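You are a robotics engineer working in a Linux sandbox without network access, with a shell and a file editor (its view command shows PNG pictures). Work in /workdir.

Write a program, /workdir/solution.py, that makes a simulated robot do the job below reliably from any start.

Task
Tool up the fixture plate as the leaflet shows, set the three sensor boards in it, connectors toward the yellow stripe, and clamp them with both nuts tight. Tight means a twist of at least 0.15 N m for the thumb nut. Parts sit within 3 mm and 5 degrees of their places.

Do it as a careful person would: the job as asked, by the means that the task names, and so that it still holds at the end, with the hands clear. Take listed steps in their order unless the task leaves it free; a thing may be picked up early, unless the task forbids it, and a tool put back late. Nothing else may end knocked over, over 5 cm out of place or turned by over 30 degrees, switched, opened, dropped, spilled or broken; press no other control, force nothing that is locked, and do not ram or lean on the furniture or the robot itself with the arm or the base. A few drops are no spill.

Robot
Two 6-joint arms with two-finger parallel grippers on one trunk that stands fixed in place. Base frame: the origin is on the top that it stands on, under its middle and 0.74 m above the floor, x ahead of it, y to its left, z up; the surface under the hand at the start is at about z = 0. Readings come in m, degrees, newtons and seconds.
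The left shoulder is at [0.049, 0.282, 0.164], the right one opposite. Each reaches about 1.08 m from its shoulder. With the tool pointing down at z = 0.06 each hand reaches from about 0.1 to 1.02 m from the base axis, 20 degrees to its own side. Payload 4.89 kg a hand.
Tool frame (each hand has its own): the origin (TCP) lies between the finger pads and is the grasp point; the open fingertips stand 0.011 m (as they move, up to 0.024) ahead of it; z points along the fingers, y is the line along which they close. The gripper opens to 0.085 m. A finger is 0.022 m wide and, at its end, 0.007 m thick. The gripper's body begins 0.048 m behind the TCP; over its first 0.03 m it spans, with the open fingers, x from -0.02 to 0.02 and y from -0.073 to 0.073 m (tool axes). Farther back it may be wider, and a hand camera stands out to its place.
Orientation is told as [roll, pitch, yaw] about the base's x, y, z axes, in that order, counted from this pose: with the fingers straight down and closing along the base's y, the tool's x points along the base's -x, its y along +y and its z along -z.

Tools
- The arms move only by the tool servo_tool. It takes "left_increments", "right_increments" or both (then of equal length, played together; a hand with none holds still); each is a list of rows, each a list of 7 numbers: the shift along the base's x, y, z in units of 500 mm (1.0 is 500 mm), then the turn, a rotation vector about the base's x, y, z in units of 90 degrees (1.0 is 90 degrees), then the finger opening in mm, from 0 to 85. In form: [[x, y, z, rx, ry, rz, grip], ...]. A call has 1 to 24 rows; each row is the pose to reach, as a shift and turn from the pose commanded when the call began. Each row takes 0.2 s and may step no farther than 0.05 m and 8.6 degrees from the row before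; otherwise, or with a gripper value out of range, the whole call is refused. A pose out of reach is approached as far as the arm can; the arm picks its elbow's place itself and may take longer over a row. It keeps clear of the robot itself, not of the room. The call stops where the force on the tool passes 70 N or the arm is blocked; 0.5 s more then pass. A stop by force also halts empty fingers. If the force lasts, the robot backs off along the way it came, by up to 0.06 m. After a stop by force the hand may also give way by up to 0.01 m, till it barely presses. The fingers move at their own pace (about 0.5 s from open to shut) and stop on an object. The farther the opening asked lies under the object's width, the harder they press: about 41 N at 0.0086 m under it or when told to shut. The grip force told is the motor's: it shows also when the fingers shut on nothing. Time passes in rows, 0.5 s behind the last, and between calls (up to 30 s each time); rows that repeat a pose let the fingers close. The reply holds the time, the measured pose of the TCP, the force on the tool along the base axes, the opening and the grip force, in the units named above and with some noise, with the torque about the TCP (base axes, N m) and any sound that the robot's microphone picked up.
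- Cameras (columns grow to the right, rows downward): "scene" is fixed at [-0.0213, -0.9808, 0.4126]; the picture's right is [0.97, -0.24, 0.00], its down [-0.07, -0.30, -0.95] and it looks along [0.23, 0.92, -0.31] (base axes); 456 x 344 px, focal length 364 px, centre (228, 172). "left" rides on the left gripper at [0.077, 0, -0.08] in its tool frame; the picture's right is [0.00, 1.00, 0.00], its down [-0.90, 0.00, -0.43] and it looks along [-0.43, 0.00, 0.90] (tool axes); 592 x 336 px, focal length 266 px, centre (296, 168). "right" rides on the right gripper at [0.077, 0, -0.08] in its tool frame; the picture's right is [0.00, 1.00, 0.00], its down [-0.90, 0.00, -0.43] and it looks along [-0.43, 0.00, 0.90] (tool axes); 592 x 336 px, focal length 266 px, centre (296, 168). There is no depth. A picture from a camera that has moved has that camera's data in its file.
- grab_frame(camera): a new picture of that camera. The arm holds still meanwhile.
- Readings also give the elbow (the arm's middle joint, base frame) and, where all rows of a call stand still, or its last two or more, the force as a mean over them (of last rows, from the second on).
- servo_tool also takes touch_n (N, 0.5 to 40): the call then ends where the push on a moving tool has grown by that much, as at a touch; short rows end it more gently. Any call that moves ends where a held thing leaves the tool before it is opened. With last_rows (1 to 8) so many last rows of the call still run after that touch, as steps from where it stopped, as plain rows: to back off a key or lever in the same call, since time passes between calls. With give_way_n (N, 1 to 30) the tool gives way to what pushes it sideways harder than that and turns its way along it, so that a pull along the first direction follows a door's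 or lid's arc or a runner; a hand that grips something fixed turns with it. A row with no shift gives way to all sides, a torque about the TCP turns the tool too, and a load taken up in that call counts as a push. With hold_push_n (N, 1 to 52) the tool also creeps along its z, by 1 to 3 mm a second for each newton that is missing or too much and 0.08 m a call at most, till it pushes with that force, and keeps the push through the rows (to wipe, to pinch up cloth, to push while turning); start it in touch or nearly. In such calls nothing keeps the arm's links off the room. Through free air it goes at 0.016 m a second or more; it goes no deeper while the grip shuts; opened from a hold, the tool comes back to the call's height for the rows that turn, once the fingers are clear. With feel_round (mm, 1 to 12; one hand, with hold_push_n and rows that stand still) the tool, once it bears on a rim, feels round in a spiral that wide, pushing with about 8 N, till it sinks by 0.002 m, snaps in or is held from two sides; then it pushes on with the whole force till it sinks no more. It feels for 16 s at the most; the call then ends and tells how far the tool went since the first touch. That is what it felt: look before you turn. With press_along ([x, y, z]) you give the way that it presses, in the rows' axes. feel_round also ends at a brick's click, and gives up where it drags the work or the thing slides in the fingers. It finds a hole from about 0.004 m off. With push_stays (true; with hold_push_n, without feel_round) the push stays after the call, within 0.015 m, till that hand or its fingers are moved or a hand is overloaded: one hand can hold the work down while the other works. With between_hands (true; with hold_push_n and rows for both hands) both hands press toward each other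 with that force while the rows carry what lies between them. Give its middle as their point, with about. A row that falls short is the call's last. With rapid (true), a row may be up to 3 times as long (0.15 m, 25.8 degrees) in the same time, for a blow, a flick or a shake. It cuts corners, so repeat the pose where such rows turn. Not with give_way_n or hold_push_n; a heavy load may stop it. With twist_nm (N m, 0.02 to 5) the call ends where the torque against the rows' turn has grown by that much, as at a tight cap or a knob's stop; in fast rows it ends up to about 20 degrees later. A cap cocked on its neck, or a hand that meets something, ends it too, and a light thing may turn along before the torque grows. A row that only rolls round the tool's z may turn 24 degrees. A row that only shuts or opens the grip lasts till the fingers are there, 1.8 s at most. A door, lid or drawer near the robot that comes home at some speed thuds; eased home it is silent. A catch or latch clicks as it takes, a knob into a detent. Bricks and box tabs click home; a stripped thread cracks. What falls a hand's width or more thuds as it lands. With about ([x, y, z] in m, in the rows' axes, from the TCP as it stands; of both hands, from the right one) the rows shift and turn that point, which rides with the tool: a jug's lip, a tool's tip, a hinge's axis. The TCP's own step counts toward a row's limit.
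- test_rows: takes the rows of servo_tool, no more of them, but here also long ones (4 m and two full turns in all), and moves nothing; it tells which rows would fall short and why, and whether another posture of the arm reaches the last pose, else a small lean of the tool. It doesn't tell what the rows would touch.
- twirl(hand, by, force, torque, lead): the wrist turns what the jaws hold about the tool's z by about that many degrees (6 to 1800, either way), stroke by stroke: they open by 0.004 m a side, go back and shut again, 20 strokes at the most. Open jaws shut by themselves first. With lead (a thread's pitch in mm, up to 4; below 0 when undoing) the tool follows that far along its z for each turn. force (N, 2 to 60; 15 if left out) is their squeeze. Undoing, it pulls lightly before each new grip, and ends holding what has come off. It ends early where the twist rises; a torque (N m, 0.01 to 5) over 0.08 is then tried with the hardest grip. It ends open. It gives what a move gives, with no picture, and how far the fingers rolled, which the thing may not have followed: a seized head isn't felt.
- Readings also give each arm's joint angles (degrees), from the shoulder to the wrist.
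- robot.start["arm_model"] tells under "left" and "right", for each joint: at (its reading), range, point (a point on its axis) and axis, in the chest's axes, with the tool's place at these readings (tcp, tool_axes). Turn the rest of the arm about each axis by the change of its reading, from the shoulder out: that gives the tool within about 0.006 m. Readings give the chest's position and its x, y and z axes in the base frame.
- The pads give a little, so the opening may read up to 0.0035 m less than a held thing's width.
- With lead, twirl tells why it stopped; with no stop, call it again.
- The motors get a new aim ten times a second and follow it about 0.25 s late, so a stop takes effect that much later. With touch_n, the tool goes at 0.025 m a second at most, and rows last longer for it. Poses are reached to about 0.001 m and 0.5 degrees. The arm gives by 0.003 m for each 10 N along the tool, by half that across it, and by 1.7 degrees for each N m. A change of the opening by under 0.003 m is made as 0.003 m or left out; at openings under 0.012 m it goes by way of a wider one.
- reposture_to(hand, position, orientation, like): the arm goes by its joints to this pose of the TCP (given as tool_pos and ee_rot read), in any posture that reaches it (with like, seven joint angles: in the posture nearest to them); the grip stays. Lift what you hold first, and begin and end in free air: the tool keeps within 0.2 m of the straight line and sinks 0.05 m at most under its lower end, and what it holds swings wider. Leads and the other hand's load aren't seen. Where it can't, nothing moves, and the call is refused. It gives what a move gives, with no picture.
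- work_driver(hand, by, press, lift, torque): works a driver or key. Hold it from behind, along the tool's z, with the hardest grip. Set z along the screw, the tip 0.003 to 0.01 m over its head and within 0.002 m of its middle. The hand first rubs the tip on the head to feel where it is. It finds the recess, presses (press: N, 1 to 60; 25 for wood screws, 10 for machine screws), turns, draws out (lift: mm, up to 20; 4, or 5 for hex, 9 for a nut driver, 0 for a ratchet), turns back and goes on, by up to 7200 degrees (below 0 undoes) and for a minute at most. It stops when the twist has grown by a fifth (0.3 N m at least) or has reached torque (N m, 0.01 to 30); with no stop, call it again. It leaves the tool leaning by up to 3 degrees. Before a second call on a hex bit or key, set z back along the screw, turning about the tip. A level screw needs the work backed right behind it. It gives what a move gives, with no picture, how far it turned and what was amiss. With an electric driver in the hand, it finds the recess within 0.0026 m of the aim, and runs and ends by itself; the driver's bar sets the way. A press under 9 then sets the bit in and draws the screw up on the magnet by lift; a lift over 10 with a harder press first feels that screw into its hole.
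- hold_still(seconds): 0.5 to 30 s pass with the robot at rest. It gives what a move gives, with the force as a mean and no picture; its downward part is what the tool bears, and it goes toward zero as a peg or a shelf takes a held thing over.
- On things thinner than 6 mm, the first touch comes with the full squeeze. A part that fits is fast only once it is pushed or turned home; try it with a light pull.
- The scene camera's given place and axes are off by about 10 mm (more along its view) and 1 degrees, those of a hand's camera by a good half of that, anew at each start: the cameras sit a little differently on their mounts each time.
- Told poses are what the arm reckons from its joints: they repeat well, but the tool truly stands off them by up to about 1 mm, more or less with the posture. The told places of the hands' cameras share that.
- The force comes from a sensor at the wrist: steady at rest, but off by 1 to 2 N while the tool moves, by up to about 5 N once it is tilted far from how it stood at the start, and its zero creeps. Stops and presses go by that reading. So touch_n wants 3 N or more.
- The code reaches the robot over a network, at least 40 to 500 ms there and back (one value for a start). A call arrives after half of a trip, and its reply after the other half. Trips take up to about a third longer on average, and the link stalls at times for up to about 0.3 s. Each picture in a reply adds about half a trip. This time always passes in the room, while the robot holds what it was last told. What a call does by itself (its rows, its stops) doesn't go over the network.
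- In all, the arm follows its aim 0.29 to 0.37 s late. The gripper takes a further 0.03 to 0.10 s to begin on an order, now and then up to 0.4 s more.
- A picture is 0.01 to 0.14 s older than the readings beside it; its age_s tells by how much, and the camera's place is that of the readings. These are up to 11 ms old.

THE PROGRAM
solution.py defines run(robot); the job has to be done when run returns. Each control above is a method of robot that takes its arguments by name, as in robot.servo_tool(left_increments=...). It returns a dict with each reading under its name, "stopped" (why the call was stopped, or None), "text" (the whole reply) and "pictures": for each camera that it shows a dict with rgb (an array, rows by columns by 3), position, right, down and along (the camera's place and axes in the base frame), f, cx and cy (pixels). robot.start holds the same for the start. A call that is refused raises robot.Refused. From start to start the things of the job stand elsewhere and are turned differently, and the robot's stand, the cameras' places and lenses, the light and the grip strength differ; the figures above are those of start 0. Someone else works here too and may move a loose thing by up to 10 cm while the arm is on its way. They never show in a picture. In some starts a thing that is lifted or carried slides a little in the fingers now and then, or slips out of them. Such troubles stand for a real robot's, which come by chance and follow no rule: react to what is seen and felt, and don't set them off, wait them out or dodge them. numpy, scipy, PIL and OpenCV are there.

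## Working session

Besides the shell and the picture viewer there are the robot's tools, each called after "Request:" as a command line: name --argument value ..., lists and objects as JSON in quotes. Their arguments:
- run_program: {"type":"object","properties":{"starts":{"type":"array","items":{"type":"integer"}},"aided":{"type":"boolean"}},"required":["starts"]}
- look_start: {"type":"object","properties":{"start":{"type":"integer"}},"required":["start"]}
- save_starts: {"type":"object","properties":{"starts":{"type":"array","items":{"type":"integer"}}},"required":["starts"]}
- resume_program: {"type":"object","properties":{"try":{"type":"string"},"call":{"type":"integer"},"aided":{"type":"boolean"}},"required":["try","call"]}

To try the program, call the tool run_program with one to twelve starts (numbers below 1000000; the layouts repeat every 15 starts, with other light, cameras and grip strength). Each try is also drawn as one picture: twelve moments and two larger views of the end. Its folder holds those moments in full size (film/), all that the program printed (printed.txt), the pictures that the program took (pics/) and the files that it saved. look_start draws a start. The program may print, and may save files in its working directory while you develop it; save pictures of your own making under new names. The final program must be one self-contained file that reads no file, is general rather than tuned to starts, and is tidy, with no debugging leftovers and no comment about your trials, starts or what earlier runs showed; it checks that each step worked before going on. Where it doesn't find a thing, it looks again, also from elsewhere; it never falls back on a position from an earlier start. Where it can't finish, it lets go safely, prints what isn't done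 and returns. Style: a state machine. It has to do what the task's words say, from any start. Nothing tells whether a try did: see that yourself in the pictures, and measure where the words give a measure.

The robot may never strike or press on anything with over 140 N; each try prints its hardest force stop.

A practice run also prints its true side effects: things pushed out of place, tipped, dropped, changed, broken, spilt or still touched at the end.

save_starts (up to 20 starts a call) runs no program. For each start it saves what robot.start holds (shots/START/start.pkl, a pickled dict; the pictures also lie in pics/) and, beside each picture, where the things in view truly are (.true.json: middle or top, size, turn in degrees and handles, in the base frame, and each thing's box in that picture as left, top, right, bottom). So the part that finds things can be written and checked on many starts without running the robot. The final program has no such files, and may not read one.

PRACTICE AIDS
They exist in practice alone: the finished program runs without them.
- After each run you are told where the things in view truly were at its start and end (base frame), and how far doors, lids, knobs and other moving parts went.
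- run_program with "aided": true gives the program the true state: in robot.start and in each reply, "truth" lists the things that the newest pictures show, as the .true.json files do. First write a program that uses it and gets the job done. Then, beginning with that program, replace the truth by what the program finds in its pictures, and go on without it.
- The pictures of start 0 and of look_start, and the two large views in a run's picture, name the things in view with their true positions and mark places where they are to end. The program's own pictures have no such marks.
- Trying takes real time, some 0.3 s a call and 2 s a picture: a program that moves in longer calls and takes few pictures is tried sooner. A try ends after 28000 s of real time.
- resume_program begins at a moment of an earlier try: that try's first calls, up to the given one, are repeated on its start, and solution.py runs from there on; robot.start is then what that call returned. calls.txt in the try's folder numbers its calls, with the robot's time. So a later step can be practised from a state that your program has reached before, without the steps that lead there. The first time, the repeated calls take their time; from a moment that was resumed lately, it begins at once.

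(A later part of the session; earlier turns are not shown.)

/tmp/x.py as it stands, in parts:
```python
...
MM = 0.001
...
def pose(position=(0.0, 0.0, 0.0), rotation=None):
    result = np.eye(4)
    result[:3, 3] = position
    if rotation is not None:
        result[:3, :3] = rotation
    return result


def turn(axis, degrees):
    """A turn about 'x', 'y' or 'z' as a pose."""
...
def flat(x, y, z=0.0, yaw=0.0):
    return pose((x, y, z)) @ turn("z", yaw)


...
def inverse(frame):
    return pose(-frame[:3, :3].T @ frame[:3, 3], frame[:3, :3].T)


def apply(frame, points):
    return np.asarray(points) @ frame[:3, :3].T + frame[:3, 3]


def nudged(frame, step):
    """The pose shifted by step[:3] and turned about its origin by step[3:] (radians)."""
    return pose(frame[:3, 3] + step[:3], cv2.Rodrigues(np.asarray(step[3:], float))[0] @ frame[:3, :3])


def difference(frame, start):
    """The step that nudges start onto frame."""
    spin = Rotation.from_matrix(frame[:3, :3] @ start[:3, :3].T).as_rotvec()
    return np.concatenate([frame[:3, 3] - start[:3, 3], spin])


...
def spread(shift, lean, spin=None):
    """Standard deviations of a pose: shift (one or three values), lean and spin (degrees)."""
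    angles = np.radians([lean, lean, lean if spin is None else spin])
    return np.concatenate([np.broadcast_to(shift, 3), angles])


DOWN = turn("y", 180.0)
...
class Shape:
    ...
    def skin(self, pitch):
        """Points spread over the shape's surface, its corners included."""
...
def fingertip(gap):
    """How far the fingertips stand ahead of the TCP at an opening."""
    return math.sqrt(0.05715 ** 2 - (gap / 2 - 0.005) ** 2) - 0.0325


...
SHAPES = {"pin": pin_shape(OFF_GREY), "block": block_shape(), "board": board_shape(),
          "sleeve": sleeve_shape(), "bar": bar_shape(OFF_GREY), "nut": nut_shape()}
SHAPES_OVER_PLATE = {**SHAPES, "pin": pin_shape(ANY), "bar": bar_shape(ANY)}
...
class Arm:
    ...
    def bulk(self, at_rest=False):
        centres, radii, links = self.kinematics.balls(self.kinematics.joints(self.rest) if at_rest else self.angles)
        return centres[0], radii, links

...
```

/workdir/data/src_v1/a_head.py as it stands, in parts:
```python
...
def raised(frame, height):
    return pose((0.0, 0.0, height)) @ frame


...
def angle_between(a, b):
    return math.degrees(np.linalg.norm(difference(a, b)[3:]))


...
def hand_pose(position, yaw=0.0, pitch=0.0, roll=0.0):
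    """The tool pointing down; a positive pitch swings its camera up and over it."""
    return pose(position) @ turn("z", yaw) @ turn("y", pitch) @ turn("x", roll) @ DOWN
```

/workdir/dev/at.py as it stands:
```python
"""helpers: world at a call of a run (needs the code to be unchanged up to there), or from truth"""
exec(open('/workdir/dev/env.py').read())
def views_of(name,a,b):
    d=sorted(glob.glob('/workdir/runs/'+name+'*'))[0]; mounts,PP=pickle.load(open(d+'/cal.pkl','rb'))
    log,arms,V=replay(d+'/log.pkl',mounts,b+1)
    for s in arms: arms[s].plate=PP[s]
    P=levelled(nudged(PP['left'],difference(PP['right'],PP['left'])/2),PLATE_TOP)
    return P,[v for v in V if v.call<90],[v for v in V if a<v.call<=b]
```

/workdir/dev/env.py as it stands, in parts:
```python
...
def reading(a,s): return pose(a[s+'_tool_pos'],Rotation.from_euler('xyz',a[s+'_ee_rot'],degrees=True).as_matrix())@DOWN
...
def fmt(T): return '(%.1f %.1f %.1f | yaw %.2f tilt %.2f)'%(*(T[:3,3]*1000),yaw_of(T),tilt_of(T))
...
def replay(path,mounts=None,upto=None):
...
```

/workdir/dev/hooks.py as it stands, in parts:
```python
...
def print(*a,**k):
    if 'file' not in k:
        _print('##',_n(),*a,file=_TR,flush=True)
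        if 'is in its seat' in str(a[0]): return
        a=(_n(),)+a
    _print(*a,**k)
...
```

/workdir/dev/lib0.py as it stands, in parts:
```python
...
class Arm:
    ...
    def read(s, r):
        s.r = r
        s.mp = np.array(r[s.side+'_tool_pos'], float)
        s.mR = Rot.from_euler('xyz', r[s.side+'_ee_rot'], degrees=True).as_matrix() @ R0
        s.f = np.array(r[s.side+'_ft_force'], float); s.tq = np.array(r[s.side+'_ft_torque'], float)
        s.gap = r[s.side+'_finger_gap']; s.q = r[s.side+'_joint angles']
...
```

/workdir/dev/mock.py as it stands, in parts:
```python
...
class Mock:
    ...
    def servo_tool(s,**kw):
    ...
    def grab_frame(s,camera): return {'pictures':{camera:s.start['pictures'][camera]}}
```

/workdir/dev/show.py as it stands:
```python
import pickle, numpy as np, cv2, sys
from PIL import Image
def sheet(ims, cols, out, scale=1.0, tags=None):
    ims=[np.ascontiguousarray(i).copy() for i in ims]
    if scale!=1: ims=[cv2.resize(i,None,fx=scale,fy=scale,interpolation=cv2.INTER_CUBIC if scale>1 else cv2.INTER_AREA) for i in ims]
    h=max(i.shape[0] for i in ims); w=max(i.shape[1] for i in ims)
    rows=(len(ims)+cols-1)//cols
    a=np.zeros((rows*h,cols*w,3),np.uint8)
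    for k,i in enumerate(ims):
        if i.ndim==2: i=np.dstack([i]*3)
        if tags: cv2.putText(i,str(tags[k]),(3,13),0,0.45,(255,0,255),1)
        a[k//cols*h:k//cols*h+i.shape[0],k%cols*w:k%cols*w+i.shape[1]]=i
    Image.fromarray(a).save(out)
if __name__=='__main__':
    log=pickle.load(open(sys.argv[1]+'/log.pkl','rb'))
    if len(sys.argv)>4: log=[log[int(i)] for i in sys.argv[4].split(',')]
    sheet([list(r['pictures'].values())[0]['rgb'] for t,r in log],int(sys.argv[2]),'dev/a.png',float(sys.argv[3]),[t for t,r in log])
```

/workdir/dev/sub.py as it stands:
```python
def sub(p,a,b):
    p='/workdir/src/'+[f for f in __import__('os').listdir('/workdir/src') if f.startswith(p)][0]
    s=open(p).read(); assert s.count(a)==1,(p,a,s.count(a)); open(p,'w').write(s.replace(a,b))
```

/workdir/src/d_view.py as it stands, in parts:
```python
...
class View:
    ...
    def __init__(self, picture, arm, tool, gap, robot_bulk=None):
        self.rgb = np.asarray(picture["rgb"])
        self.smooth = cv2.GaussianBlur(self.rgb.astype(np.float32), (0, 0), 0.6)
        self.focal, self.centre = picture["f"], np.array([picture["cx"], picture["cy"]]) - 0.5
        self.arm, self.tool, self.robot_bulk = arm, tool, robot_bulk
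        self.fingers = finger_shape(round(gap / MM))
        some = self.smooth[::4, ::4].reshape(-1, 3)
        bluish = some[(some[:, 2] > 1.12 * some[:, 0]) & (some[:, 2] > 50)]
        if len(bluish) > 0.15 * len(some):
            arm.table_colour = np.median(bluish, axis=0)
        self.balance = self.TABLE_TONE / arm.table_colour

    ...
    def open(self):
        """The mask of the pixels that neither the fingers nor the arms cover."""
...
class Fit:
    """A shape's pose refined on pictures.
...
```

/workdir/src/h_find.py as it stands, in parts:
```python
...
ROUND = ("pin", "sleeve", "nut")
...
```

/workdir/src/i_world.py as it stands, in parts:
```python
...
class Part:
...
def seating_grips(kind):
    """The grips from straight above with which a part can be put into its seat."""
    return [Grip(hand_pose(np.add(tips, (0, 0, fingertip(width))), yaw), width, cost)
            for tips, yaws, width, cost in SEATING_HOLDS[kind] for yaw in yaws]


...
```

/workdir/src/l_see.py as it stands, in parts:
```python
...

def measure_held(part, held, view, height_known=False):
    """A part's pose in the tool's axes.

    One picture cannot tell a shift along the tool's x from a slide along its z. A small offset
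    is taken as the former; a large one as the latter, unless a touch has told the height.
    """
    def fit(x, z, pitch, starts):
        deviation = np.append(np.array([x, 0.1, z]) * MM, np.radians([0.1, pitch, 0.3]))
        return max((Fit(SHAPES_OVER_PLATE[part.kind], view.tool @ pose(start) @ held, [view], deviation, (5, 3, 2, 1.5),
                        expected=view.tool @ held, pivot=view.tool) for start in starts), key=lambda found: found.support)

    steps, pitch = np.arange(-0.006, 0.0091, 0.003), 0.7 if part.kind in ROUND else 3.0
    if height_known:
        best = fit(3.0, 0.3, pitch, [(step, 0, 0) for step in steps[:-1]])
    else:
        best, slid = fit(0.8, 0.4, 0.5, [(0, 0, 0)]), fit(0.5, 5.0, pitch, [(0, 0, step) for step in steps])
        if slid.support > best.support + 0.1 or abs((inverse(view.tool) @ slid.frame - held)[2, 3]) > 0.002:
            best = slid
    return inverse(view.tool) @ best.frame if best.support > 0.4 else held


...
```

View /tmp/a.png

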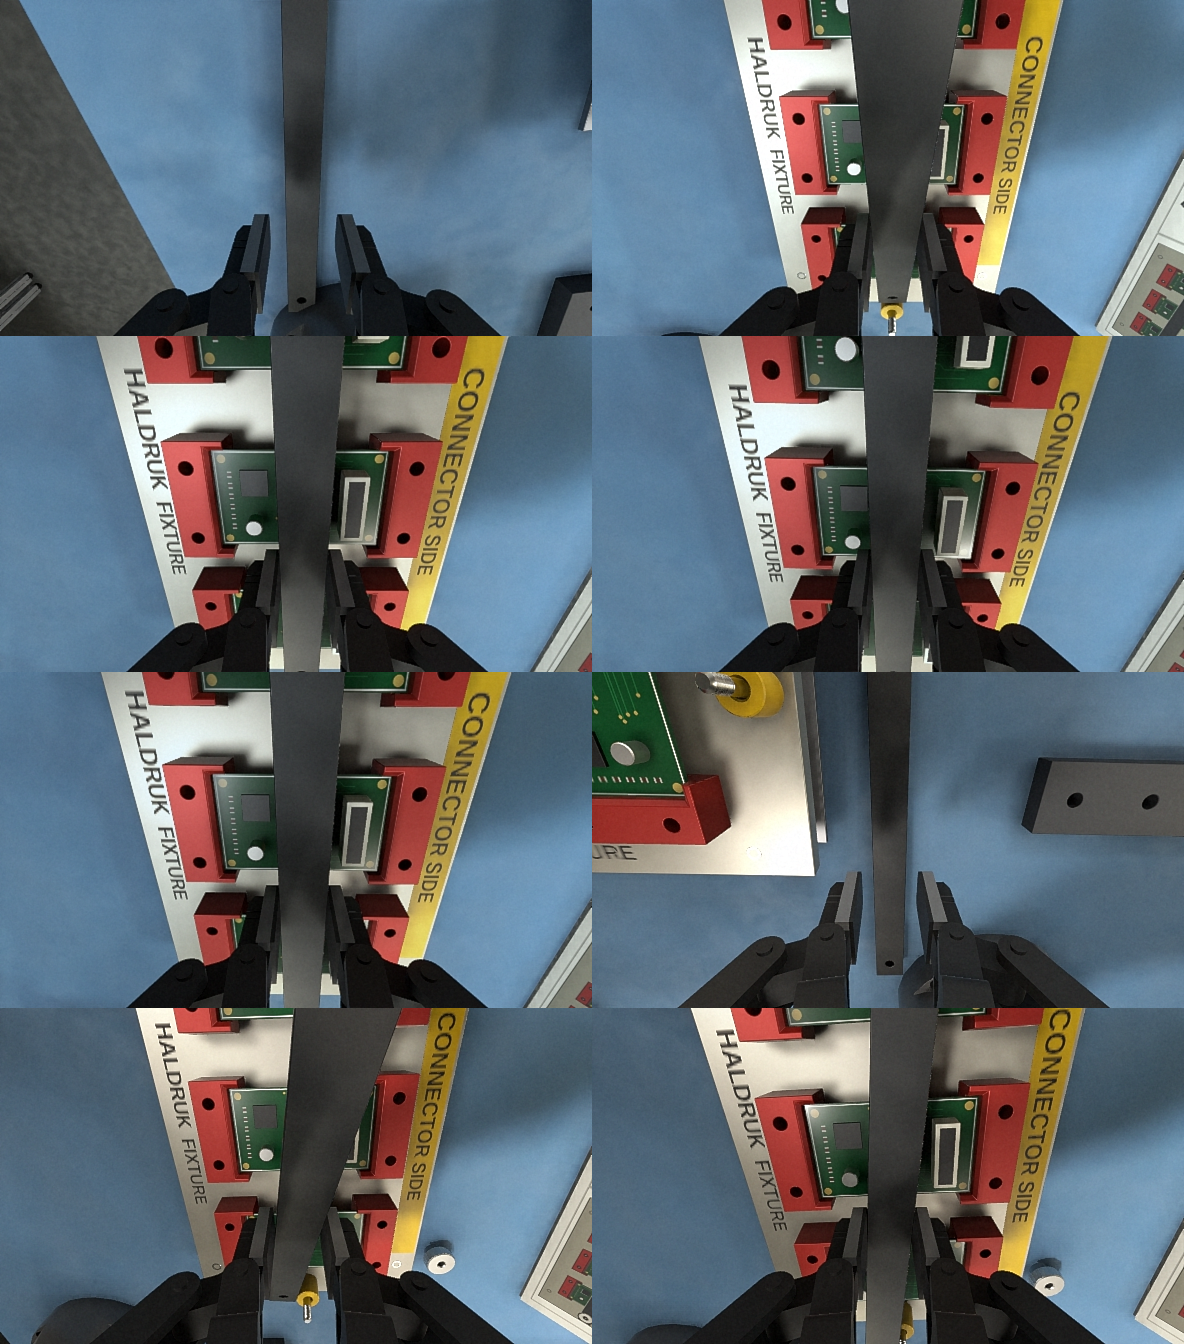

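```bash
cd /workdir; cp -r src data/src_v2; cat > /tmp/e.py <<'E'
exec(open('/workdir/dev/sub.py').read())
sub('l_','''def measure_held(part, held, view, height_known=False):
    """A part's pose in the tool's axes.

    One picture cannot tell a shift along the tool's x from a slide along its z. A small offset
    is taken as the former; a large one as the latter, unless a touch has told the height.
    """
    def fit(x, z, pitch, starts):
        deviation = np.append(np.array([x, 0.1, z]) * MM, np.radians([0.1, pitch, 0.3]))
        return max((Fit(SHAPES_OVER_PLATE[part.kind], view.tool @ pose(start) @ held, [view], deviation, (5, 3, 2, 1.5),
                        expected=view.tool @ held, pivot=view.tool) for start in starts), key=lambda found: found.support)

    steps, pitch = np.arange(-0.006, 0.0091, 0.003), 0.7 if part.kind in ROUND else 3.0
    if height_known:
        best = fit(3.0, 0.3, pitch, [(step, 0, 0) for step in steps[:-1]])
    else:
        best, slid = fit(0.8, 0.4, 0.5, [(0, 0, 0)]), fit(0.5, 5.0, pitch, [(0, 0, step) for step in steps])
        if slid.support > best.support + 0.1 or abs((inverse(view.tool) @ slid.frame - held)[2, 3]) > 0.002:
            best = slid
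    return inverse(view.tool) @ best.frame if best.support > 0.4 else held
''','''def pinch(gap):
    """The middle of where the pads press on a part, in the tool's axes."""
    return pose((0.0, 0.0, fingertip(gap) - 0.0055))


def swing(gap, degrees):
    """A held part's turn about the line between the pads, in the tool's axes."""
    return pinch(gap) @ turn("y", degrees) @ inverse(pinch(gap))


def measure_held(part, held, view, height_known=False):
    """A part's pose in the tool's axes.

    One picture cannot tell a shift along the tool's x from a slide along its z. A small offset
    is taken as the former; a large one as the latter, unless a touch has told the height.
    """
    def fit(x, z, pitch, changes):
        deviation = np.append(np.array([x, 0.1, z]) * MM, np.radians([0.1, pitch, 0.3]))
        return max((Fit(SHAPES_OVER_PLATE[part.kind], view.tool @ change @ held, [view], deviation, (5, 3, 2, 1.5),
                        expected=view.tool @ held, pivot=view.tool @ pinch(view.gap)) for change in changes),
                   key=lambda found: found.support)

    steps, pitch = np.arange(-0.006, 0.0091, 0.003), 0.7 if part.kind in ROUND else 4.0
    swings = [swing(view.gap, degrees) for degrees in range(-16, 17, 4) if degrees and part.kind not in ROUND]
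    if height_known:
        best = fit(3.0, 0.3, pitch, [pose((step, 0, 0)) for step in steps[:-1]] + swings)
    else:
        best, slid = fit(0.8, 0.4, 0.5, [pose()]), fit(0.5, 5.0, pitch, [pose((0, 0, step)) for step in steps] + swings)
        if slid.support > best.support + 0.1 or abs((inverse(view.tool) @ slid.frame - held)[2, 3]) > 0.002:
            best = slid
    return inverse(view.tool) @ best.frame if best.support > 0.4 else held
''')
sub('d_','self.arm, self.tool, self.robot_bulk = arm, tool, robot_bulk','self.arm, self.tool, self.gap, self.robot_bulk = arm, tool, gap, robot_bulk')
E
python3 /tmp/e.py; cat > /tmp/a.py <<'E'
exec(open('/workdir/dev/at.py').read())
def chk(name,calls):
    P,F,V=views_of(name,90,2000); V={v.call:v for v in V}
    g=[g for g in seating_grips('bar')]
    for c in calls:
        v=V[c]; best=None
        held=inverse(g[0].tool) if False else None
        for gg in g:
            h=inverse(gg.tool)
            if h[0,3]<0: held=h
        part=Part('bar',v.tool@held); r=measure_held(part,held,v)
        f=Fit(SHAPES_OVER_PLATE['bar'],v.tool@r,[v],spread(1e-5,.001),(1.5,))
        d=difference(inverse(pinch(v.gap))@r,inverse(pinch(v.gap))@held); at=(inverse(pinch(v.gap))@r@inverse(held)@pinch(v.gap))[:3,3]
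        print(name,c,'sup %.2f'%f.support,'shift at pinch',at*1000,'rot',np.degrees(d[3:]))
chk('026_start36',[386,390,392,394,398,400]); chk('026_start34',[344,348,350,352])
E
python3 /tmp/a.py; for r in 025_start30 025_start31 025_start33 025_start35 026_start37 026_start39; do echo $r; grep -A22 "choose  bar" runs/$r/trace.txt | grep -E "carry|measure_held|lower|stopped" | cut -c1-100 | tail -5; done
```

```text
026_start36 386 sup 0.69 shift at pinch [-2.8197  0.0367  5.499 ] rot [ 0.021  23.7555  0.1669]
026_start36 390 sup 0.89 shift at pinch [-0.0894  0.0704  4.3145] rot [0.0092 4.4696 0.0642]
026_start36 392 sup 0.91 shift at pinch [-0.1029  0.1042  4.2113] rot [0.0143 4.8609 0.1569]
026_start36 394 sup 0.90 shift at pinch [-0.0457  0.0358  2.9998] rot [0.0058 4.1907 0.1805]
026_start36 398 sup 0.88 shift at pinch [0.0106 0.0346 2.8716] rot [0.0053 3.8764 0.1362]
026_start36 400 sup 0.86 shift at pinch [-0.0442  0.068   3.3079] rot [0.0086 3.7915 0.1625]
026_start34 344 sup 0.10 shift at pinch [ 0. -0.  0.] rot [0. 0. 0.]
026_start34 348 sup 0.51 shift at pinch [-0.4015 -0.1806  2.2319] rot [0.0394 9.9857 1.8115]
026_start34 350 sup 0.86 shift at pinch [-0.0049  0.0114  4.2806] rot [0.0061 2.0553 0.9233]
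026_start34 352 sup 0.86 shift at pinch [0.0122 0.0126 3.217 ] rot [0.0037 1.0216 0.8812]
025_start30
441     lower [-0.3 -0.2 0.2|-0.1 0.2 -0.0] [0.3 0.2 0.3] 
445 carry  gap 22.0 F [ 0.3  0.4 -2. ] 
446     measure_held sup 0.89 n 39 [0.0 0.1 0.4|-0.0 -0.0 -0.0]
448     lower [-0.2 -0.3 -0.0|0.1 -0.0 -0.2] [ 0.3 -0.1 -1.7] stopped in row 13 (right hand)
448 insert  gap 22.0 F [ 0.3 -0.1 -1.7] stopped in row 13 (right hand): the force on the tool change
025_start31
500     lower [0.6 0.1 6.8|-0.7 0.1 0.0] [-0.2 -0.1 -1.9] stopped in row 3 (right hand):
502     feel [-3.3 1.0 -0.3|0.7 -0.2 1.0] [-0.9 -1.9  3.6] {'stopped': None, 'time_s': 1172.1, 'the 
## 503 A bar stopped 6.5 mm above its seat.
505     measure_held sup 0.87 n 37 [-3.3 0.0 2.6|-0.0 -5.9 0.0]
508     lower [-0.0 0.2 6.5|-0.9 0.1 -0.3] [-0.6 -0.1 -0.1] stopped in row 3 (right hand):
025_start33
441 carry  gap 22.0 F [ 0.8 -1.1 -1.7] 
442     measure_held sup 0.74 n 36 [-0.1 0.1 0.2|-0.0 -0.1 0.1]
445     lower [-0.2 -0.4 19.0|-0.2 -0.1 0.3] [ 0.2 -1.2 -0.7] stopped in row 3 (left hand): 
447     feel [-0.1 2.9 -19.2|0.1 0.1 -0.0] [ 0.3 -0.9 -1.7] {'stopped': 'stopped in row 2 (left hand
447 insert  gap 22.0 F [ 0.3 -0.9 -1.7] stopped in row 2 (left hand): it sank and bears again, or is
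025_start35
368     lower [0.3 -0.2 -0.4|0.0 0.1 -0.0] [ 0.2 -0.5  1.5] 
372 carry  gap 22.1 F [-0.1 -0.8 -1. ] 
373     measure_held sup 0.89 n 40 [-1.3 0.1 2.8|-0.0 -2.6 0.0]
375     lower [0.2 -0.6 0.4|0.1 -0.1 -0.1] [ 0.1 -1.2 -0.5] stopped in row 13 (left hand):
375 insert  gap 22.1 F [ 0.1 -1.2 -0.5] stopped in row 13 (left hand): the force on the tool changed
026_start37
367     lower [0.2 0.5 -0.2|0.1 0.2 0.1] [-0.5  0.1  0.8] 
371 carry  gap 22.1 F [ 0.3 -0.1 -2.2] 
372     measure_held sup 0.66 n 32 [0.2 -0.2 0.1|0.1 0.1 0.0]
374     lower [-0.3 -0.2 -0.1|-0.1 -0.1 0.2] [-0.4  0.2 -1.8] stopped in row 13 (right hand)
374 insert  gap 22.1 F [-0.4  0.2 -1.8] stopped in row 13 (right hand): the force on the tool change
026_start39
447     lower [0.3 -0.3 -0.4|0.3 0.2 0.1] [ 0.7  1.2 -0.1] 
450 carry  gap 22.0 F [ 0.3  1.4 -2.1] 
451     measure_held sup 0.88 n 37 [-0.1 -0.0 0.0|0.0 -0.1 -0.0]
453     lower [-0.3 0.2 0.1|-0.0 0.0 -0.2] [ 0.5  1.4 -1.8] stopped in row 13 (right hand)
453 insert  gap 22.0 F [ 0.5  1.4 -1.8] stopped in row 13 (right hand): the force on the tool change
```

```bash
cd /workdir; cat > /tmp/a.py <<'E'
exec(open('/workdir/dev/env.py').read())
for name,calls,F in (('026_start36',[382,383],flat(.0509,-.2089,0,169.3)),('026_start34',[341,342,343],flat(.2533,-.331,0,91.2))):
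    log,arms,V=replay(f'/workdir/runs/{name}/log.pkl',None,calls[0]); L,R=arms['left'],arms['right']
    held=inverse(L.tool)@F; print(name,'held',held[:3,3]*1000,'right angles',R.angles)
    load=apply(held,SHAPES['bar'].skin(0.004)); c,r,l=R.bulk()
    for i in calls:
        start=reading(log[i-1][2],'left')
        for row in np.array(log[i][1]['left_increments']):
            T=nudged(start,np.append(row[:3]*.5,row[3:6]*math.pi/2)); p=apply(T,load)
            d=np.linalg.norm(p[:,None]-c,axis=-1)-r
            ax=np.hypot(p[:,0]-.06,p[:,1]+.42); k=ax.argmin()
            print(i,fmt(T@DOWN),'axis %.0f at'%(ax.min()*1000),p[k]*1000,'foot %.0f rest %.0f'%(d[:,l==0].min()*1000,d[:,l>0].min()*1000),'mast %.0f'%(1000*np.hypot(p[:,0],p[:,1]).min()))
E
python3 /tmp/a.py; ls runs/026_start36/film | head -20
```

```text
026_start36 held [33.9705 -0.0498 28.8   ] right angles [-160.9  -10.5   88.7   78.2   89.9  -20.8]
382 (44.7 -242.3 36.3 | yaw -100.60 tilt 0.00) axis 66 at [  33.6739 -359.3109   10.5   ] foot 18 rest 116 mast 90
382 (44.7 -242.3 43.8 | yaw -100.60 tilt 0.00) axis 66 at [  33.6748 -359.3049   18.    ] foot 14 rest 110 mast 90
383 (44.4 -242.2 72.8 | yaw -100.70 tilt 0.14) axis 66 at [  33.1163 -359.2332   47.1857] foot 7 rest 88 mast 90
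383 (44.4 -242.2 102.8 | yaw -100.70 tilt 0.14) axis 66 at [  33.1163 -359.2332   77.1857] foot 7 rest 68 mast 90
383 (44.4 -242.2 132.8 | yaw -100.70 tilt 0.14) axis 66 at [  33.1163 -359.2332  107.1857] foot 7 rest 54 mast 90
383 (44.4 -242.2 147.8 | yaw -100.70 tilt 0.14) axis 66 at [  33.1163 -359.2332  122.1857] foot 6 rest 49 mast 90
383 (30.3 -228.1 162.8 | yaw -100.70 tilt 0.14) axis 85 at [  18.9741 -345.091   137.1857] foot 26 rest 64 mast 70
383 (30.3 -228.1 177.8 | yaw -100.70 tilt 0.14) axis 85 at [  18.9741 -345.091   152.1857] foot 25 rest 63 mast 70
383 (30.3 -228.1 192.8 | yaw -100.70 tilt 0.14) axis 85 at [  18.9741 -345.091   167.1857] foot 26 rest 63 mast 70
383 (30.3 -228.1 207.8 | yaw -100.70 tilt 0.14) axis 85 at [  18.9741 -345.091   182.1857] foot 25 rest 64 mast 70
383 (30.3 -228.1 222.8 | yaw -100.70 tilt 0.14) axis 85 at [  18.9741 -345.091   197.1857] foot 26 rest 67 mast 70
383 (30.3 -228.1 237.8 | yaw -100.70 tilt 0.14) axis 85 at [  18.9741 -345.091   212.1857] foot 30 rest 72 mast 70
383 (30.3 -228.1 252.8 | yaw -100.70 tilt 0.14) axis 85 at [  18.9741 -345.091   227.1857] foot 36 rest 78 mast 70
383 (30.3 -228.1 267.8 | yaw -100.70 tilt 0.14) axis 85 at [  18.9741 -345.091   242.1857] foot 43 rest 86 mast 70
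383 (30.3 -228.1 282.8 | yaw -100.70 tilt 0.14) axis 85 at [  18.9741 -345.091   257.1857] foot 52 rest 94 mast 70
383 (30.3 -228.1 297.8 | yaw -100.70 tilt 0.14) axis 85 at [  18.9741 -345.091   272.1857] foot 63 rest 104 mast 70
383 (30.3 -228.1 312.8 | yaw -100.70 tilt 0.14) axis 85 at [  18.9741 -345.091   287.1857] foot 74 rest 114 mast 70
383 (30.3 -228.1 327.8 | yaw -100.70 tilt 0.14) axis 85 at [  18.9741 -345.091   302.1857] foot 86 rest 125 mast 70
383 (30.3 -228.1 327.8 | yaw -100.70 tilt 0.14) axis 85 at [  18.9741 -345.091   302.1857] foot 86 rest 125 mast 70
383 (59.2 -223.9 328.0 | yaw -99.69 tilt 0.14) axis 80 at [  50.0326 -341.1055  302.3658] foot 83 rest 121 mast 89
383 (87.8 -218.4 328.2 | yaw -98.68 tilt 0.13) axis 86 at [  73.394  -334.6559  302.5577] foot 87 rest 124 mast 110
383 (115.8 -211.7 328.4 | yaw -97.67 tilt 0.13) axis 98 at [  88.9425 -326.1598  302.7607] foot 94 rest 131 mast 133
026_start34 held [33.271  -0.5942 28.6571] right angles [-160.8  -10.5   88.8   78.3   90.   -20.7]
341 (220.0 -332.3 36.1 | yaw -178.70 tilt 0.14) axis 86 at [ 102.5653 -345.1594   10.5   ] foot 36 rest 122 mast 339
341 (220.0 -332.3 43.6 | yaw -178.70 tilt 0.14) axis 86 at [ 102.5672 -345.1589   18.    ] foot 33 rest 116 mast 339
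342 (219.8 -331.8 72.8 | yaw -178.70 tilt 0.10) axis 86 at [ 102.319  -344.6609   47.4055] foot 27 rest 96 mast 338
342 (219.8 -331.8 102.8 | yaw -178.70 tilt 0.10) axis 86 at [ 102.319  -344.6609   77.4055] foot 27 rest 77 mast 338
342 (219.8 -331.8 132.8 | yaw -178.70 tilt 0.10) axis 86 at [ 102.319  -344.6609  107.4055] foot 27 rest 64 mast 338
342 (219.8 -331.8 132.8 | yaw -178.70 tilt 0.10) axis 86 at [ 102.319  -344.6609  107.4055] foot 27 rest 64 mast 338
342 (225.5 -325.1 132.9 | yaw -174.48 tilt 0.10) axis 88 at [ 109.2763 -346.6281  107.5024] foot 29 rest 64 mast 342
342 (231.0 -318.4 133.0 | yaw -170.25 tilt 0.10) axis 91 at [ 116.7137 -348.3686  107.599 ] foot 31 rest 64 mast 346
342 (236.4 -311.5 133.1 | yaw -166.03 tilt 0.10) axis 95 at [ 124.6187 -349.8398  107.6953] foot 35 rest 66 mast 349
342 (241.6 -304.5 133.2 | yaw -161.80 tilt 0.09) axis 100 at [ 132.9756 -351.0001  107.7913] foot 41 rest 69 mast 353
342 (246.7 -297.5 133.3 | yaw -157.58 tilt 0.09) axis 106 at [ 141.7658 -351.8089  107.8871] foot 47 rest 73 mast 357
342 (251.6 -290.3 133.4 | yaw -153.35 tilt 0.09) axis 113 at [ 150.9671 -352.2271  107.9826] foot 54 rest 77 mast 361
342 (256.4 -283.1 133.5 | yaw -149.13 tilt 0.09) axis 121 at [ 160.5545 -352.2173  108.0779] foot 61 rest 83 mast 363
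342 (261.0 -275.7 133.6 | yaw -144.90 tilt 0.09) axis 130 at [ 166.2946 -345.7365  108.1744] foot 70 rest 90 mast 364
342 (265.4 -268.3 133.7 | yaw -140.68 tilt 0.09) axis 137 at [ 166.8632 -333.7296  108.2726] foot 77 rest 97 mast 364
342 (269.7 -260.8 133.8 | yaw -136.46 tilt 0.09) axis 145 at [ 176.2134 -333.3017  108.3677] foot 85 rest 105 mast 363
342 (273.8 -253.2 133.9 | yaw -132.23 tilt 0.09) axis 153 at [ 185.9048 -332.4035  108.4626] foot 93 rest 113 mast 361
342 (277.7 -245.5 134.0 | yaw -128.01 tilt 0.08) axis 162 at [ 195.9056 -331.0025  108.5574] foot 102 rest 121 mast 358
342 (281.4 -237.8 134.1 | yaw -123.78 tilt 0.08) axis 172 at [ 206.1817 -329.0686  108.6519] foot 112 rest 129 mast 355
342 (285.0 -230.0 134.1 | yaw -119.56 tilt 0.08) axis 182 at [ 216.6966 -326.5742  108.7464] foot 122 rest 138 mast 350
342 (288.5 -222.2 134.2 | yaw -115.33 tilt 0.08) axis 193 at [ 227.4117 -323.4947  108.8408] foot 133 rest 148 mast 344
342 (291.7 -214.3 134.3 | yaw -111.11 tilt 0.08) axis 205 at [ 238.2863 -319.8079  108.9351] foot 145 rest 159 mast 338
343 (294.4 -206.8 134.8 | yaw -107.06 tilt 0.09) axis 215 at [ 248.4776 -315.8534  109.4598] foot 155 rest 169 mast 331
343 (297.3 -198.8 134.9 | yaw -102.83 tilt 0.09) axis 227 at [ 259.5328 -310.9287  109.554 ] foot 167 rest 180 mast 323
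343 (300.0 -190.8 135.0 | yaw -98.61 tilt 0.09) axis 240 at [ 270.6189 -305.3501  109.6482] foot 180 rest 192 mast 314
343 (302.5 -182.7 135.1 | yaw -94.38 tilt 0.09) axis 253 at [ 281.6899 -299.1082  109.7424] foot 193 rest 205 mast 304
343 (304.9 -174.5 135.2 | yaw -90.16 tilt 0.09) axis 265 at [ 292.6991 -292.197   109.8367] foot 205 rest 218 mast 294
343 (304.9 -174.5 135.2 | yaw -90.16 tilt 0.09) axis 265 at [ 292.6991 -292.197   109.8367] foot 205 rest 218 mast 294
343 (304.9 -174.5 120.2 | yaw -90.16 tilt 0.09) axis 265 at [ 292.6991 -292.197    94.8367] foot 205 rest 220 mast 294
343 (304.9 -174.5 120.2 | yaw -90.16 tilt 0.09) axis 265 at [ 292.6991 -292.197    94.8367] foot 205 rest 220 mast 294
00_0s.png
01_40s.png
02_97s.png
03_145s.png
04_213s.png
05_343s.png
06_478s.png
07_737s.png
08_871s.png
09_1019s.png
10_1321s.png
11_1556s.png
```

```bash
cd /workdir; sed -n '338,346p' runs/026_start34/calls.txt | cut -c1-150; cat > /tmp/a.py <<'E'
import pickle,numpy as np
log=pickle.load(open('/workdir/runs/026_start34/log.pkl','rb'))
rows=log[342][1]['left_increments']
open('/workdir/solution.py','w').write('''
import numpy as np
from PIL import Image
from scipy.spatial.transform import Rotation as R
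ROWS=np.array(%r)
def run(robot):
    before=np.zeros(7)
    rows=[ROWS[0]*k/3 for k in (1,2)]+[ROWS[0]]+[ROWS[0]+(ROWS[2]-ROWS[0])*k/6 for k in range(1,7)]+list(ROWS[4::2])
    for k,row in enumerate(rows):
        step=row-before; step[6]=0; before=row
        n=2 if abs(step[5])>0.08 else 1
        r=robot.servo_tool(left_increments=[(step*(j+1)/n).tolist() for j in range(n)]+[step.tolist()]*2)
        print(k,r['left_tool_pos'],r['left_ee_rot'],r['left_ft_force'],r['left_ft_torque'],r['left_finger_gap'],r['stopped'])
        if k%%2==0: robot.grab_frame(camera='left')
        if k in (2,6,8): robot.grab_frame(camera='scene')
'''%rows)
E
python3 /tmp/a.py
```

```text
338 772.1 s servo_tool
339 774.6 s servo_tool
340 775.9 s servo_tool
341 777.2 s servo_tool
342 782.3 s servo_tool
343 784.8 s servo_tool
344 785.1 s grab_frame
345 786.6 s servo_tool
346 789.3 s servo_tool
```

Request:
resume_program --try "026_start34" --call 341

```text
start 34: the program ran to its end; ended at 810 s after 29 calls; force stops 0; side effects: fx bar is still touched; picture: runs/027_start34/film.png
truly, at the start (base frame, m): support pin middle [0.259, -0.39, 0.012], turned -173.0 degrees; stop block middle [0.389, 0.212, 0.011], turned 162.0 degrees; stop block middle [0.103, -0.131, 0.011], turned 117.0 degrees; sensor board middle [0.243, 0.263, 0.02], turned -104.0 degrees; support pin middle [0.381, -0.485, 0.012], turned -127.0 degrees; stop block middle [0.195, 0.219, 0.011], turned 117.0 degrees; stop block middle [0.167, 0.077, 0.011], turned -140.0 degrees; sensor board middle [0.183, 0.135, 0.009], turned -108.0 degrees; support pin middle [0.31, -0.544, 0.012], turned -159.0 degrees; stop block middle [0.416, 0.332, 0.011], turned -9.0 degrees; stop block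 middle [0.16, 0.301, 0.011], turned 63.0 degrees; sensor board middle [0.487, 0.082, 0.006], turned -17.0 degrees; hold-down bar middle [0.252, -0.331, 0.008], turned 2.0 degrees; spacer sleeve middle [0.376, -0.412, 0.01], turned -31.0 degrees; spacer sleeve middle [0.318, -0.421, 0.01], turned 91.0 degrees; thumb nut middle [0.432, -0.283, 0.01], turned -176.0 degrees
truly, at the end (base frame, m): stop block middle [0.352, -0.222, 0.053], turned 90.0 degrees; stop block middle [0.258, -0.222, 0.053], turned -90.0 degrees; sensor board middle [0.306, -0.058, 0.062], turned -90.0 degrees; stop block middle [0.352, -0.14, 0.053], turned 90.0 degrees; sensor board middle [0.305, -0.14, 0.062], turned -90.0 degrees; stop block middle [0.258, -0.14, 0.053], turned -90.0 degrees; stop block middle [0.258, -0.058, 0.053], turned -90.0 degrees; sensor board middle [0.305, -0.222, 0.062], turned -90.0 degrees; hold-down bar middle [0.301, -0.195, 0.127], turned 63.0 degrees; spacer sleeve middle [0.305, -0.003, 0.052], turned -16.0 degrees; spacer sleeve middle [0.305, -0.277, 0.052], turned 91.0 degrees; thumb nut middle [0.432, -0.283, 0.01], turned -176.0 degrees; thumb nut middle [0.444, -0.418, 0.01], turned 133.0 degrees; pin holder middle [0.255, -0.485, 0.008], turned -90.0 degrees; leaflet middle [0.634, -0.14, 0.133], turned -90.0 degrees; board rest middle [0.265, 0.162, 0.009], turned -103.0 degrees
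0 [0.2199, -0.3317, 0.0509] [-0.1, 0.9, -178.6] [-0.4, 0.0, -8.0] [0.03, -0.58, 0.05] 0.022 None
1 [0.2194, -0.3319, 0.0615] [-0.1, 1.0, -178.9] [1.3, 2.1, -7.6] [0.07, -0.52, -0.13] 0.022 None
2 [0.2185, -0.3312, 0.0721] [-0.3, 0.7, -179.2] [-1.6, 3.9, -8.1] [0.08, -0.41, -0.31] 0.022 None
3 [0.2191, -0.3313, 0.0817] [-0.3, 0.7, -179.2] [-0.6, 3.7, -6.6] [0.11, -0.32, -0.3] 0.022 None
4 [0.2187, -0.3305, 0.0918] [-0.8, 0.6, -179.9] [-1.0, 7.6, -6.1] [0.4, -0.37, -0.75] 0.0223 None
5 [0.2196, -0.3308, 0.1027] [-0.6, 0.5, -179.6] [-0.3, 5.9, -5.4] [0.32, -0.24, -0.54] 0.0223 None
6 [0.2191, -0.3306, 0.1119] [-0.9, 0.5, -179.9] [-0.9, 7.3, -5.2] [0.39, -0.21, -0.7] 0.0229 None
7 [0.2198, -0.3306, 0.1223] [-0.8, 0.6, -179.7] [0.8, 6.4, -5.3] [0.4, -0.34, -0.61] 0.0229 None
8 [0.219, -0.3308, 0.1321] [-0.8, 0.5, -179.7] [0.2, 6.3, -4.6] [0.41, -0.26, -0.59] 0.0229 None
9 [0.2246, -0.3253, 0.1344] [-0.5, 0.1, -175.3] [-1.2, 4.0, -2.6] [0.18, -0.01, -0.37] 0.0229 None
10 [0.2364, -0.3118, 0.134] [0.0, 0.0, -166.3] [-0.2, 0.3, -2.0] [-0.05, 0.04, 0.01] 0.0223 None
11 [0.2465, -0.2979, 0.1335] [-0.1, -0.2, -157.8] [-0.6, 0.4, -2.5] [-0.07, -0.02, 0.01] 0.0223 None
12 [0.2559, -0.2834, 0.1338] [0.0, -0.2, -149.2] [-0.6, 0.4, -2.5] [-0.08, -0.03, 0.01] 0.0223 None
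13 [0.2648, -0.2685, 0.1339] [0.1, 0.0, -140.8] [-0.6, 0.2, -2.7] [-0.06, -0.04, 0.01] 0.0223 None
14 [0.2734, -0.2537, 0.1341] [0.1, -0.3, -132.5] [-0.7, 0.2, -2.2] [-0.07, -0.05, 0.01] 0.0223 None
15 [0.2813, -0.2386, 0.1345] [-0.1, 0.1, -124.0] [-0.8, 0.3, -2.3] [-0.08, -0.08, 0.01] 0.0223 None
16 [0.2884, -0.2222, 0.1345] [-0.1, -0.2, -115.4] [-0.1, 0.2, -2.3] [-0.07, 0.02, 0.0] 0.0223 None
```

```bash
cd /workdir; ls runs/027_start34/pics/*.png | tail -14; python3 - <<'E'
import glob,numpy as np,cv2
from PIL import Image
L=sorted(glob.glob('/workdir/runs/027_start34/pics/*left.png'))[-9:]; S=sorted(glob.glob('/workdir/runs/027_start34/pics/*scene.png'))[-3:]
a=[np.array(Image.open(p).convert('RGB')) for p in L[:4]]
top=np.hstack([cv2.resize((np.clip((x[200:336,220:380]/255.)**0.6,0,1)*255).astype(np.uint8),None,fx=2,fy=2) for x in a])
s=[np.array(Image.open(p).convert('RGB')) for p in S]
bot=np.hstack([cv2.resize(x[100:300,60:273],None,fx=2,fy=2) for x in s])
W=min(top.shape[1],bot.shape[1]); Image.fromarray(np.vstack([top[:,:W],bot[:,:W]])).save('/tmp/a.png')
E
```

```text
runs/027_start34/pics/393_left.png
runs/027_start34/pics/396_left.png
runs/027_start34/pics/397_scene.png
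runs/027_start34/pics/400_left.png
runs/027_start34/pics/403_left.png
runs/027_start34/pics/404_scene.png
runs/027_start34/pics/407_left.png
runs/027_start34/pics/408_scene.png
runs/027_start34/pics/411_left.png
runs/027_start34/pics/414_left.png
runs/027_start34/pics/417_left.png
runs/027_start34/pics/420_left.png
```

View /tmp/a.png

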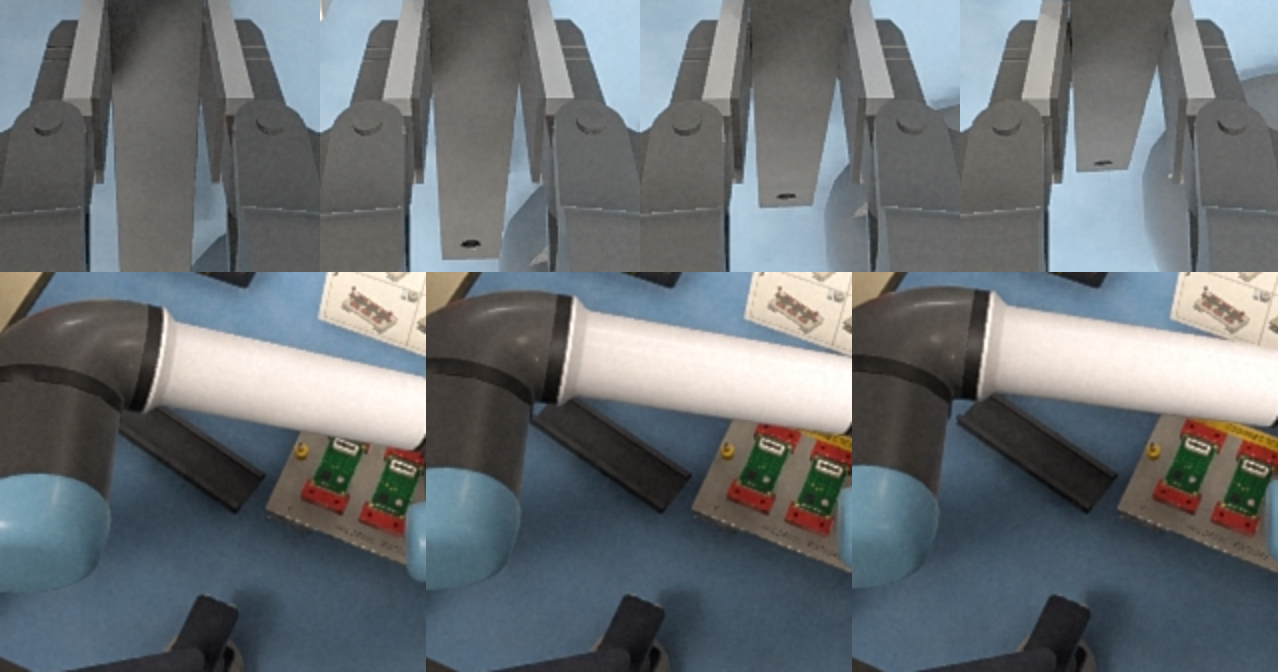

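```bash
cd /workdir; (cat src/a_head.py; cat <<'E'
def straight(start, target, stride, twist=7.5):
    step = difference(target, start)
    count = max(1, math.ceil(np.linalg.norm(step[:3]) / stride), math.ceil(angle_between(target, start) / twist))
    return [nudged(start, step * (k + 1) / count) for k in range(count)]
def run(robot):
    S={}
    def note(r):
        S['r']=r; S['T']=pose(r['left_tool_pos'],Rotation.from_euler('xyz',r['left_ee_rot'],degrees=True).as_matrix())@DOWN
    def move(T,stride=0.03,**o):
        P=straight(S['T'],T,stride)
        for k in range(0,len(P),20):
            rows=[(difference(p,S['T'])*([2]*3+[2/math.pi]*3)).tolist()+[0] for p in P[k:k+20]]
            note(robot.servo_tool(left_increments=rows,**o))
            if S['r']['stopped']: return False
        return True
    note(robot.start)
    move(pose((0.05,0,0))@S['T']); move(raised(S['T'],0.1))
    def at(c,phi,r,z): return hand_pose((c[0]+(r+0.1177)*math.cos(math.radians(phi)),c[1]+(r+0.1177)*math.sin(math.radians(phi)),z),180+phi)
    B=(0.06,-0.42)
    def probe(c,phi,z,r1=0.05):
        move(at(c,phi,0.15,max(z,0.14))); move(at(c,phi,0.15,z))
        ok=move(at(c,phi,r1,z),0.004,touch_n=3.5)
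        r=np.hypot(*(S['T'][:2,3]-c))-0.1177
        print(c,'phi',phi,'z',z,'r %.1f'%(r*1000),'touch' if not ok else 'free',S['r']['left_ft_force'],S['r']['left_ft_torque'],S['r']['left_finger_gap'],(S['r']['stopped'] or '')[:70])
        move(at(c,phi,0.15,z)); move(at(c,phi,0.15,max(z,0.14)))
    for phi in (0,-20,-45): probe(B,phi,0.07)
    for phi in (-45,-20,0,20,45,70,90,110): probe(B,phi,0.14)
    for phi in (90,45,0): probe(B,phi,0.22)
    for phi in (0,45,90): probe(B,phi,0.30,0.07)
    move(at((0,0),-90,0.15,0.3)@turn('z',0)) if False else None
E
) > solution.py
```

```text
(no output)
```

Request:
resume_program --try "026_start34" --call 341

```text
start 34: the program crashed; ended at 810 s after 21 calls; force stops 0; side effects: fx bar is still touched; picture: runs/028_start34/film.png
truly, at the start (base frame, m): support pin middle [0.259, -0.39, 0.012], turned -173.0 degrees; stop block middle [0.389, 0.212, 0.011], turned 162.0 degrees; stop block middle [0.103, -0.131, 0.011], turned 117.0 degrees; sensor board middle [0.243, 0.263, 0.02], turned -104.0 degrees; support pin middle [0.381, -0.485, 0.012], turned -127.0 degrees; stop block middle [0.195, 0.219, 0.011], turned 117.0 degrees; stop block middle [0.167, 0.077, 0.011], turned -140.0 degrees; sensor board middle [0.183, 0.135, 0.009], turned -108.0 degrees; support pin middle [0.31, -0.544, 0.012], turned -159.0 degrees; stop block middle [0.416, 0.332, 0.011], turned -9.0 degrees; stop block middle [0.16, 0.301, 0.011], turned 63.0 degrees; sensor board middle [0.487, 0.082, 0.006], turned -17.0 degrees; hold-down bar middle [0.252, -0.331, 0.008], turned 2.0 degrees; spacer sleeve middle [0.376, -0.412, 0.01], turned -31.0 degrees; spacer sleeve middle [0.318, -0.421, 0.01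], turned 91.0 degrees; thumb nut middle [0.432, -0.283, 0.01], turned -176.0 degrees
truly, at the end (base frame, m): stop block middle [0.352, -0.222, 0.053], turned 90.0 degrees; stop block middle [0.258, -0.222, 0.053], turned -90.0 degrees; sensor board middle [0.306, -0.058, 0.062], turned -90.0 degrees; sensor board middle [0.305, -0.14, 0.062], turned -90.0 degrees; stop block middle [0.258, -0.14, 0.053], turned -90.0 degrees; stop block middle [0.258, -0.058, 0.053], turned -90.0 degrees; sensor board middle [0.305, -0.222, 0.062], turned -90.0 degrees; hold-down bar middle [0.285, -0.488, 0.077], turned -20.0 degrees; spacer sleeve middle [0.305, -0.277, 0.052], turned 91.0 degrees; pin holder middle [0.255, -0.485, 0.008], turned -90.0 degrees; price list book middle [0.61, -0.56, 0.008], turned -84.0 degrees
(0.06, -0.42) phi 0 z 0.07 r 100.0 touch [1.7, 0.7, -2.4] [-0.1, 0.04, 0.03] 0.022 stopped in row 15 (left hand): the force on the tool changed by as muc
(0.06, -0.42) phi -20 z 0.07 r 87.3 touch [-0.4, 0.7, -2.2] [-0.07, 0.01, 0.01] 0.022 stopped in row 20 (left hand): the force on the tool changed by as muc
(0.06, -0.42) phi -45 z 0.07 r 91.2 touch [-0.3, 0.6, -2.2] [-0.04, 0.03, 0.0] 0.022 stopped in row 3 (left hand): the force on the tool changed by as much
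Traceback (most recent call last):
  File "solution.py", line 132, in run
    for phi in (-45,-20,0,20,45,70,90,110): probe(B,phi,0.14)
                                            ~~~~~^^^^^^^^^^^^
  File "solution.py", line 127, in probe
    ok=move(at(c,phi,r1,z),0.004,touch_n=3.5)
  File "solution.py", line 118, in move
    note(robot.servo_tool(left_increments=rows,**o))
         ~~~~~~~~~~~~~~~~^^^^^^^^^^^^^^^^^^^^^^^^^^
Refused: row 1 steps farther than a row can; nothing moved
```

```bash
cd /workdir; python3 - <<'E'
s=open('solution.py').read()
s=s.replace("for phi in (0,-20,-45): probe(B,phi,0.07)","for phi in (0,-20): probe(B,phi,0.07)").replace("(-45,-20,0,20,45,70,90,110)","(-20,0,20,45,70,90,110)").replace("0.004,touch_n=3.5","0.005,touch_n=6.0").replace("r1=0.05","r1=0.055")
open('solution.py','w').write(s)
E
```

```text
(no output)
```

Request:
resume_program --try "026_start34" --call 341

```text
start 34: the program ran to its end; ended at 920 s after 78 calls; force stops 0; side effects: fx bar is still touched; picture: runs/029_start34/film.png
truly, at the start (base frame, m): support pin middle [0.259, -0.39, 0.012], turned -173.0 degrees; stop block middle [0.389, 0.212, 0.011], turned 162.0 degrees; stop block middle [0.103, -0.131, 0.011], turned 117.0 degrees; sensor board middle [0.243, 0.263, 0.02], turned -104.0 degrees; support pin middle [0.381, -0.485, 0.012], turned -127.0 degrees; stop block middle [0.195, 0.219, 0.011], turned 117.0 degrees; stop block middle [0.167, 0.077, 0.011], turned -140.0 degrees; sensor board middle [0.183, 0.135, 0.009], turned -108.0 degrees; support pin middle [0.31, -0.544, 0.012], turned -159.0 degrees; stop block middle [0.416, 0.332, 0.011], turned -9.0 degrees; stop block middle [0.16, 0.301, 0.011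], turned 63.0 degrees; sensor board middle [0.487, 0.082, 0.006], turned -17.0 degrees; hold-down bar middle [0.252, -0.331, 0.008], turned 2.0 degrees; spacer sleeve middle [0.376, -0.412, 0.01], turned -31.0 degrees; spacer sleeve middle [0.318, -0.421, 0.01], turned 91.0 degrees; thumb nut middle [0.432, -0.283, 0.01], turned -176.0 degrees
truly, at the end (base frame, m): stop block middle [0.352, -0.222, 0.053], turned 90.0 degrees; stop block middle [0.258, -0.222, 0.053], turned -90.0 degrees; sensor board middle [0.306, -0.058, 0.062], turned -90.0 degrees; stop block middle [0.352, -0.058, 0.053], turned 90.0 degrees; stop block middle [0.352, -0.14, 0.053], turned 90.0 degrees; sensor board middle [0.304, -0.137, 0.066], turned -94.0 degrees; stop block middle [0.258, -0.14, 0.053], turned -90.0 degrees; sensor board middle [0.305, -0.222, 0.062], turned -90.0 degrees; hold-down bar middle [0.059, -0.152, 0.275], turned 90.0 degrees; spacer sleeve middle [0.305, -0.003, 0.052], turned -16.0 degrees; spacer sleeve middle [0.305, -0.277, 0.052], turned 91.0 degrees; thumb nut middle [0.432, -0.283, 0.01], turned -176.0 degrees; thumb nut middle [0.444, -0.418, 0.01], turned 133.0 degrees
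(0.06, -0.42) phi 0 z 0.07 r 100.0 touch [2.4, 1.1, -1.8] [-0.16, 0.1, 0.02] 0.022 stopped in row 13 (left hand): the force on the tool changed by as muc
(0.06, -0.42) phi -20 z 0.07 r 66.5 touch [0.1, 0.4, -2.2] [-0.02, 0.07, 0.01] 0.0223 stopped in row 4 (left hand): the force on the tool changed by as much
(0.06, -0.42) phi -20 z 0.14 r 68.5 free [-0.2, 0.4, -2.3] [-0.02, 0.04, 0.0] 0.0223 
(0.06, -0.42) phi 0 z 0.14 r 77.6 touch [1.5, 0.9, -2.7] [0.01, -0.03, -0.07] 0.022 stopped in row 18 (left hand): the force on the tool changed by as muc
(0.06, -0.42) phi 20 z 0.14 r 74.1 touch [1.9, 1.6, -2.7] [-0.07, 0.0, 0.0] 0.022 stopped in row 18 (left hand): the force on the tool changed by as muc
(0.06, -0.42) phi 45 z 0.14 r 72.0 touch [1.4, 2.3, -2.4] [-0.07, 0.03, -0.02] 0.022 stopped in row 18 (left hand): the force on the tool changed by as muc
(0.06, -0.42) phi 70 z 0.14 r 107.6 touch [0.6, 3.1, -3.4] [0.02, -0.04, -0.02] 0.022 stopped in row 11 (left hand): the force on the tool changed by as muc
(0.06, -0.42) phi 90 z 0.14 r 107.1 touch [-0.7, 1.7, -2.8] [-0.03, -0.05, -0.06] 0.022 stopped in row 11 (left hand): the force on the tool changed by as muc
(0.06, -0.42) phi 110 z 0.14 r 133.0 touch [-0.9, 0.4, -2.3] [-0.04, -0.14, 0.0] 0.022 stopped in row 5 (left hand): the force on the tool changed by as much
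(0.06, -0.42) phi 90 z 0.22 r 66.0 touch [-0.1, 0.3, -1.5] [-0.02, -0.01, 0.01] 0.022 stopped in row 19 (left hand): the force on the tool changed by as muc
(0.06, -0.42) phi 45 z 0.22 r 76.1 touch [-0.3, 0.8, -2.4] [-0.09, -0.03, 0.0] 0.022 stopped in row 18 (left hand): the force on the tool changed by as muc
(0.06, -0.42) phi 0 z 0.22 r 56.1 free [3.3, 0.7, -0.2] [-0.07, 0.42, 0.01] 0.022 
(0.06, -0.42) phi 0 z 0.3 r 120.0 free [0.0, 0.5, -2.3] [-0.05, 0.0, -0.01] 0.022 
(0.06, -0.42) phi 45 z 0.3 r 70.5 free [-0.1, 1.0, -2.2] [-0.11, -0.01, 0.02] 0.022 
(0.06, -0.42) phi 90 z 0.3 r 70.2 free [-0.1, 0.8, -2.7] [-0.08, -0.01, 0.01] 0.022
```

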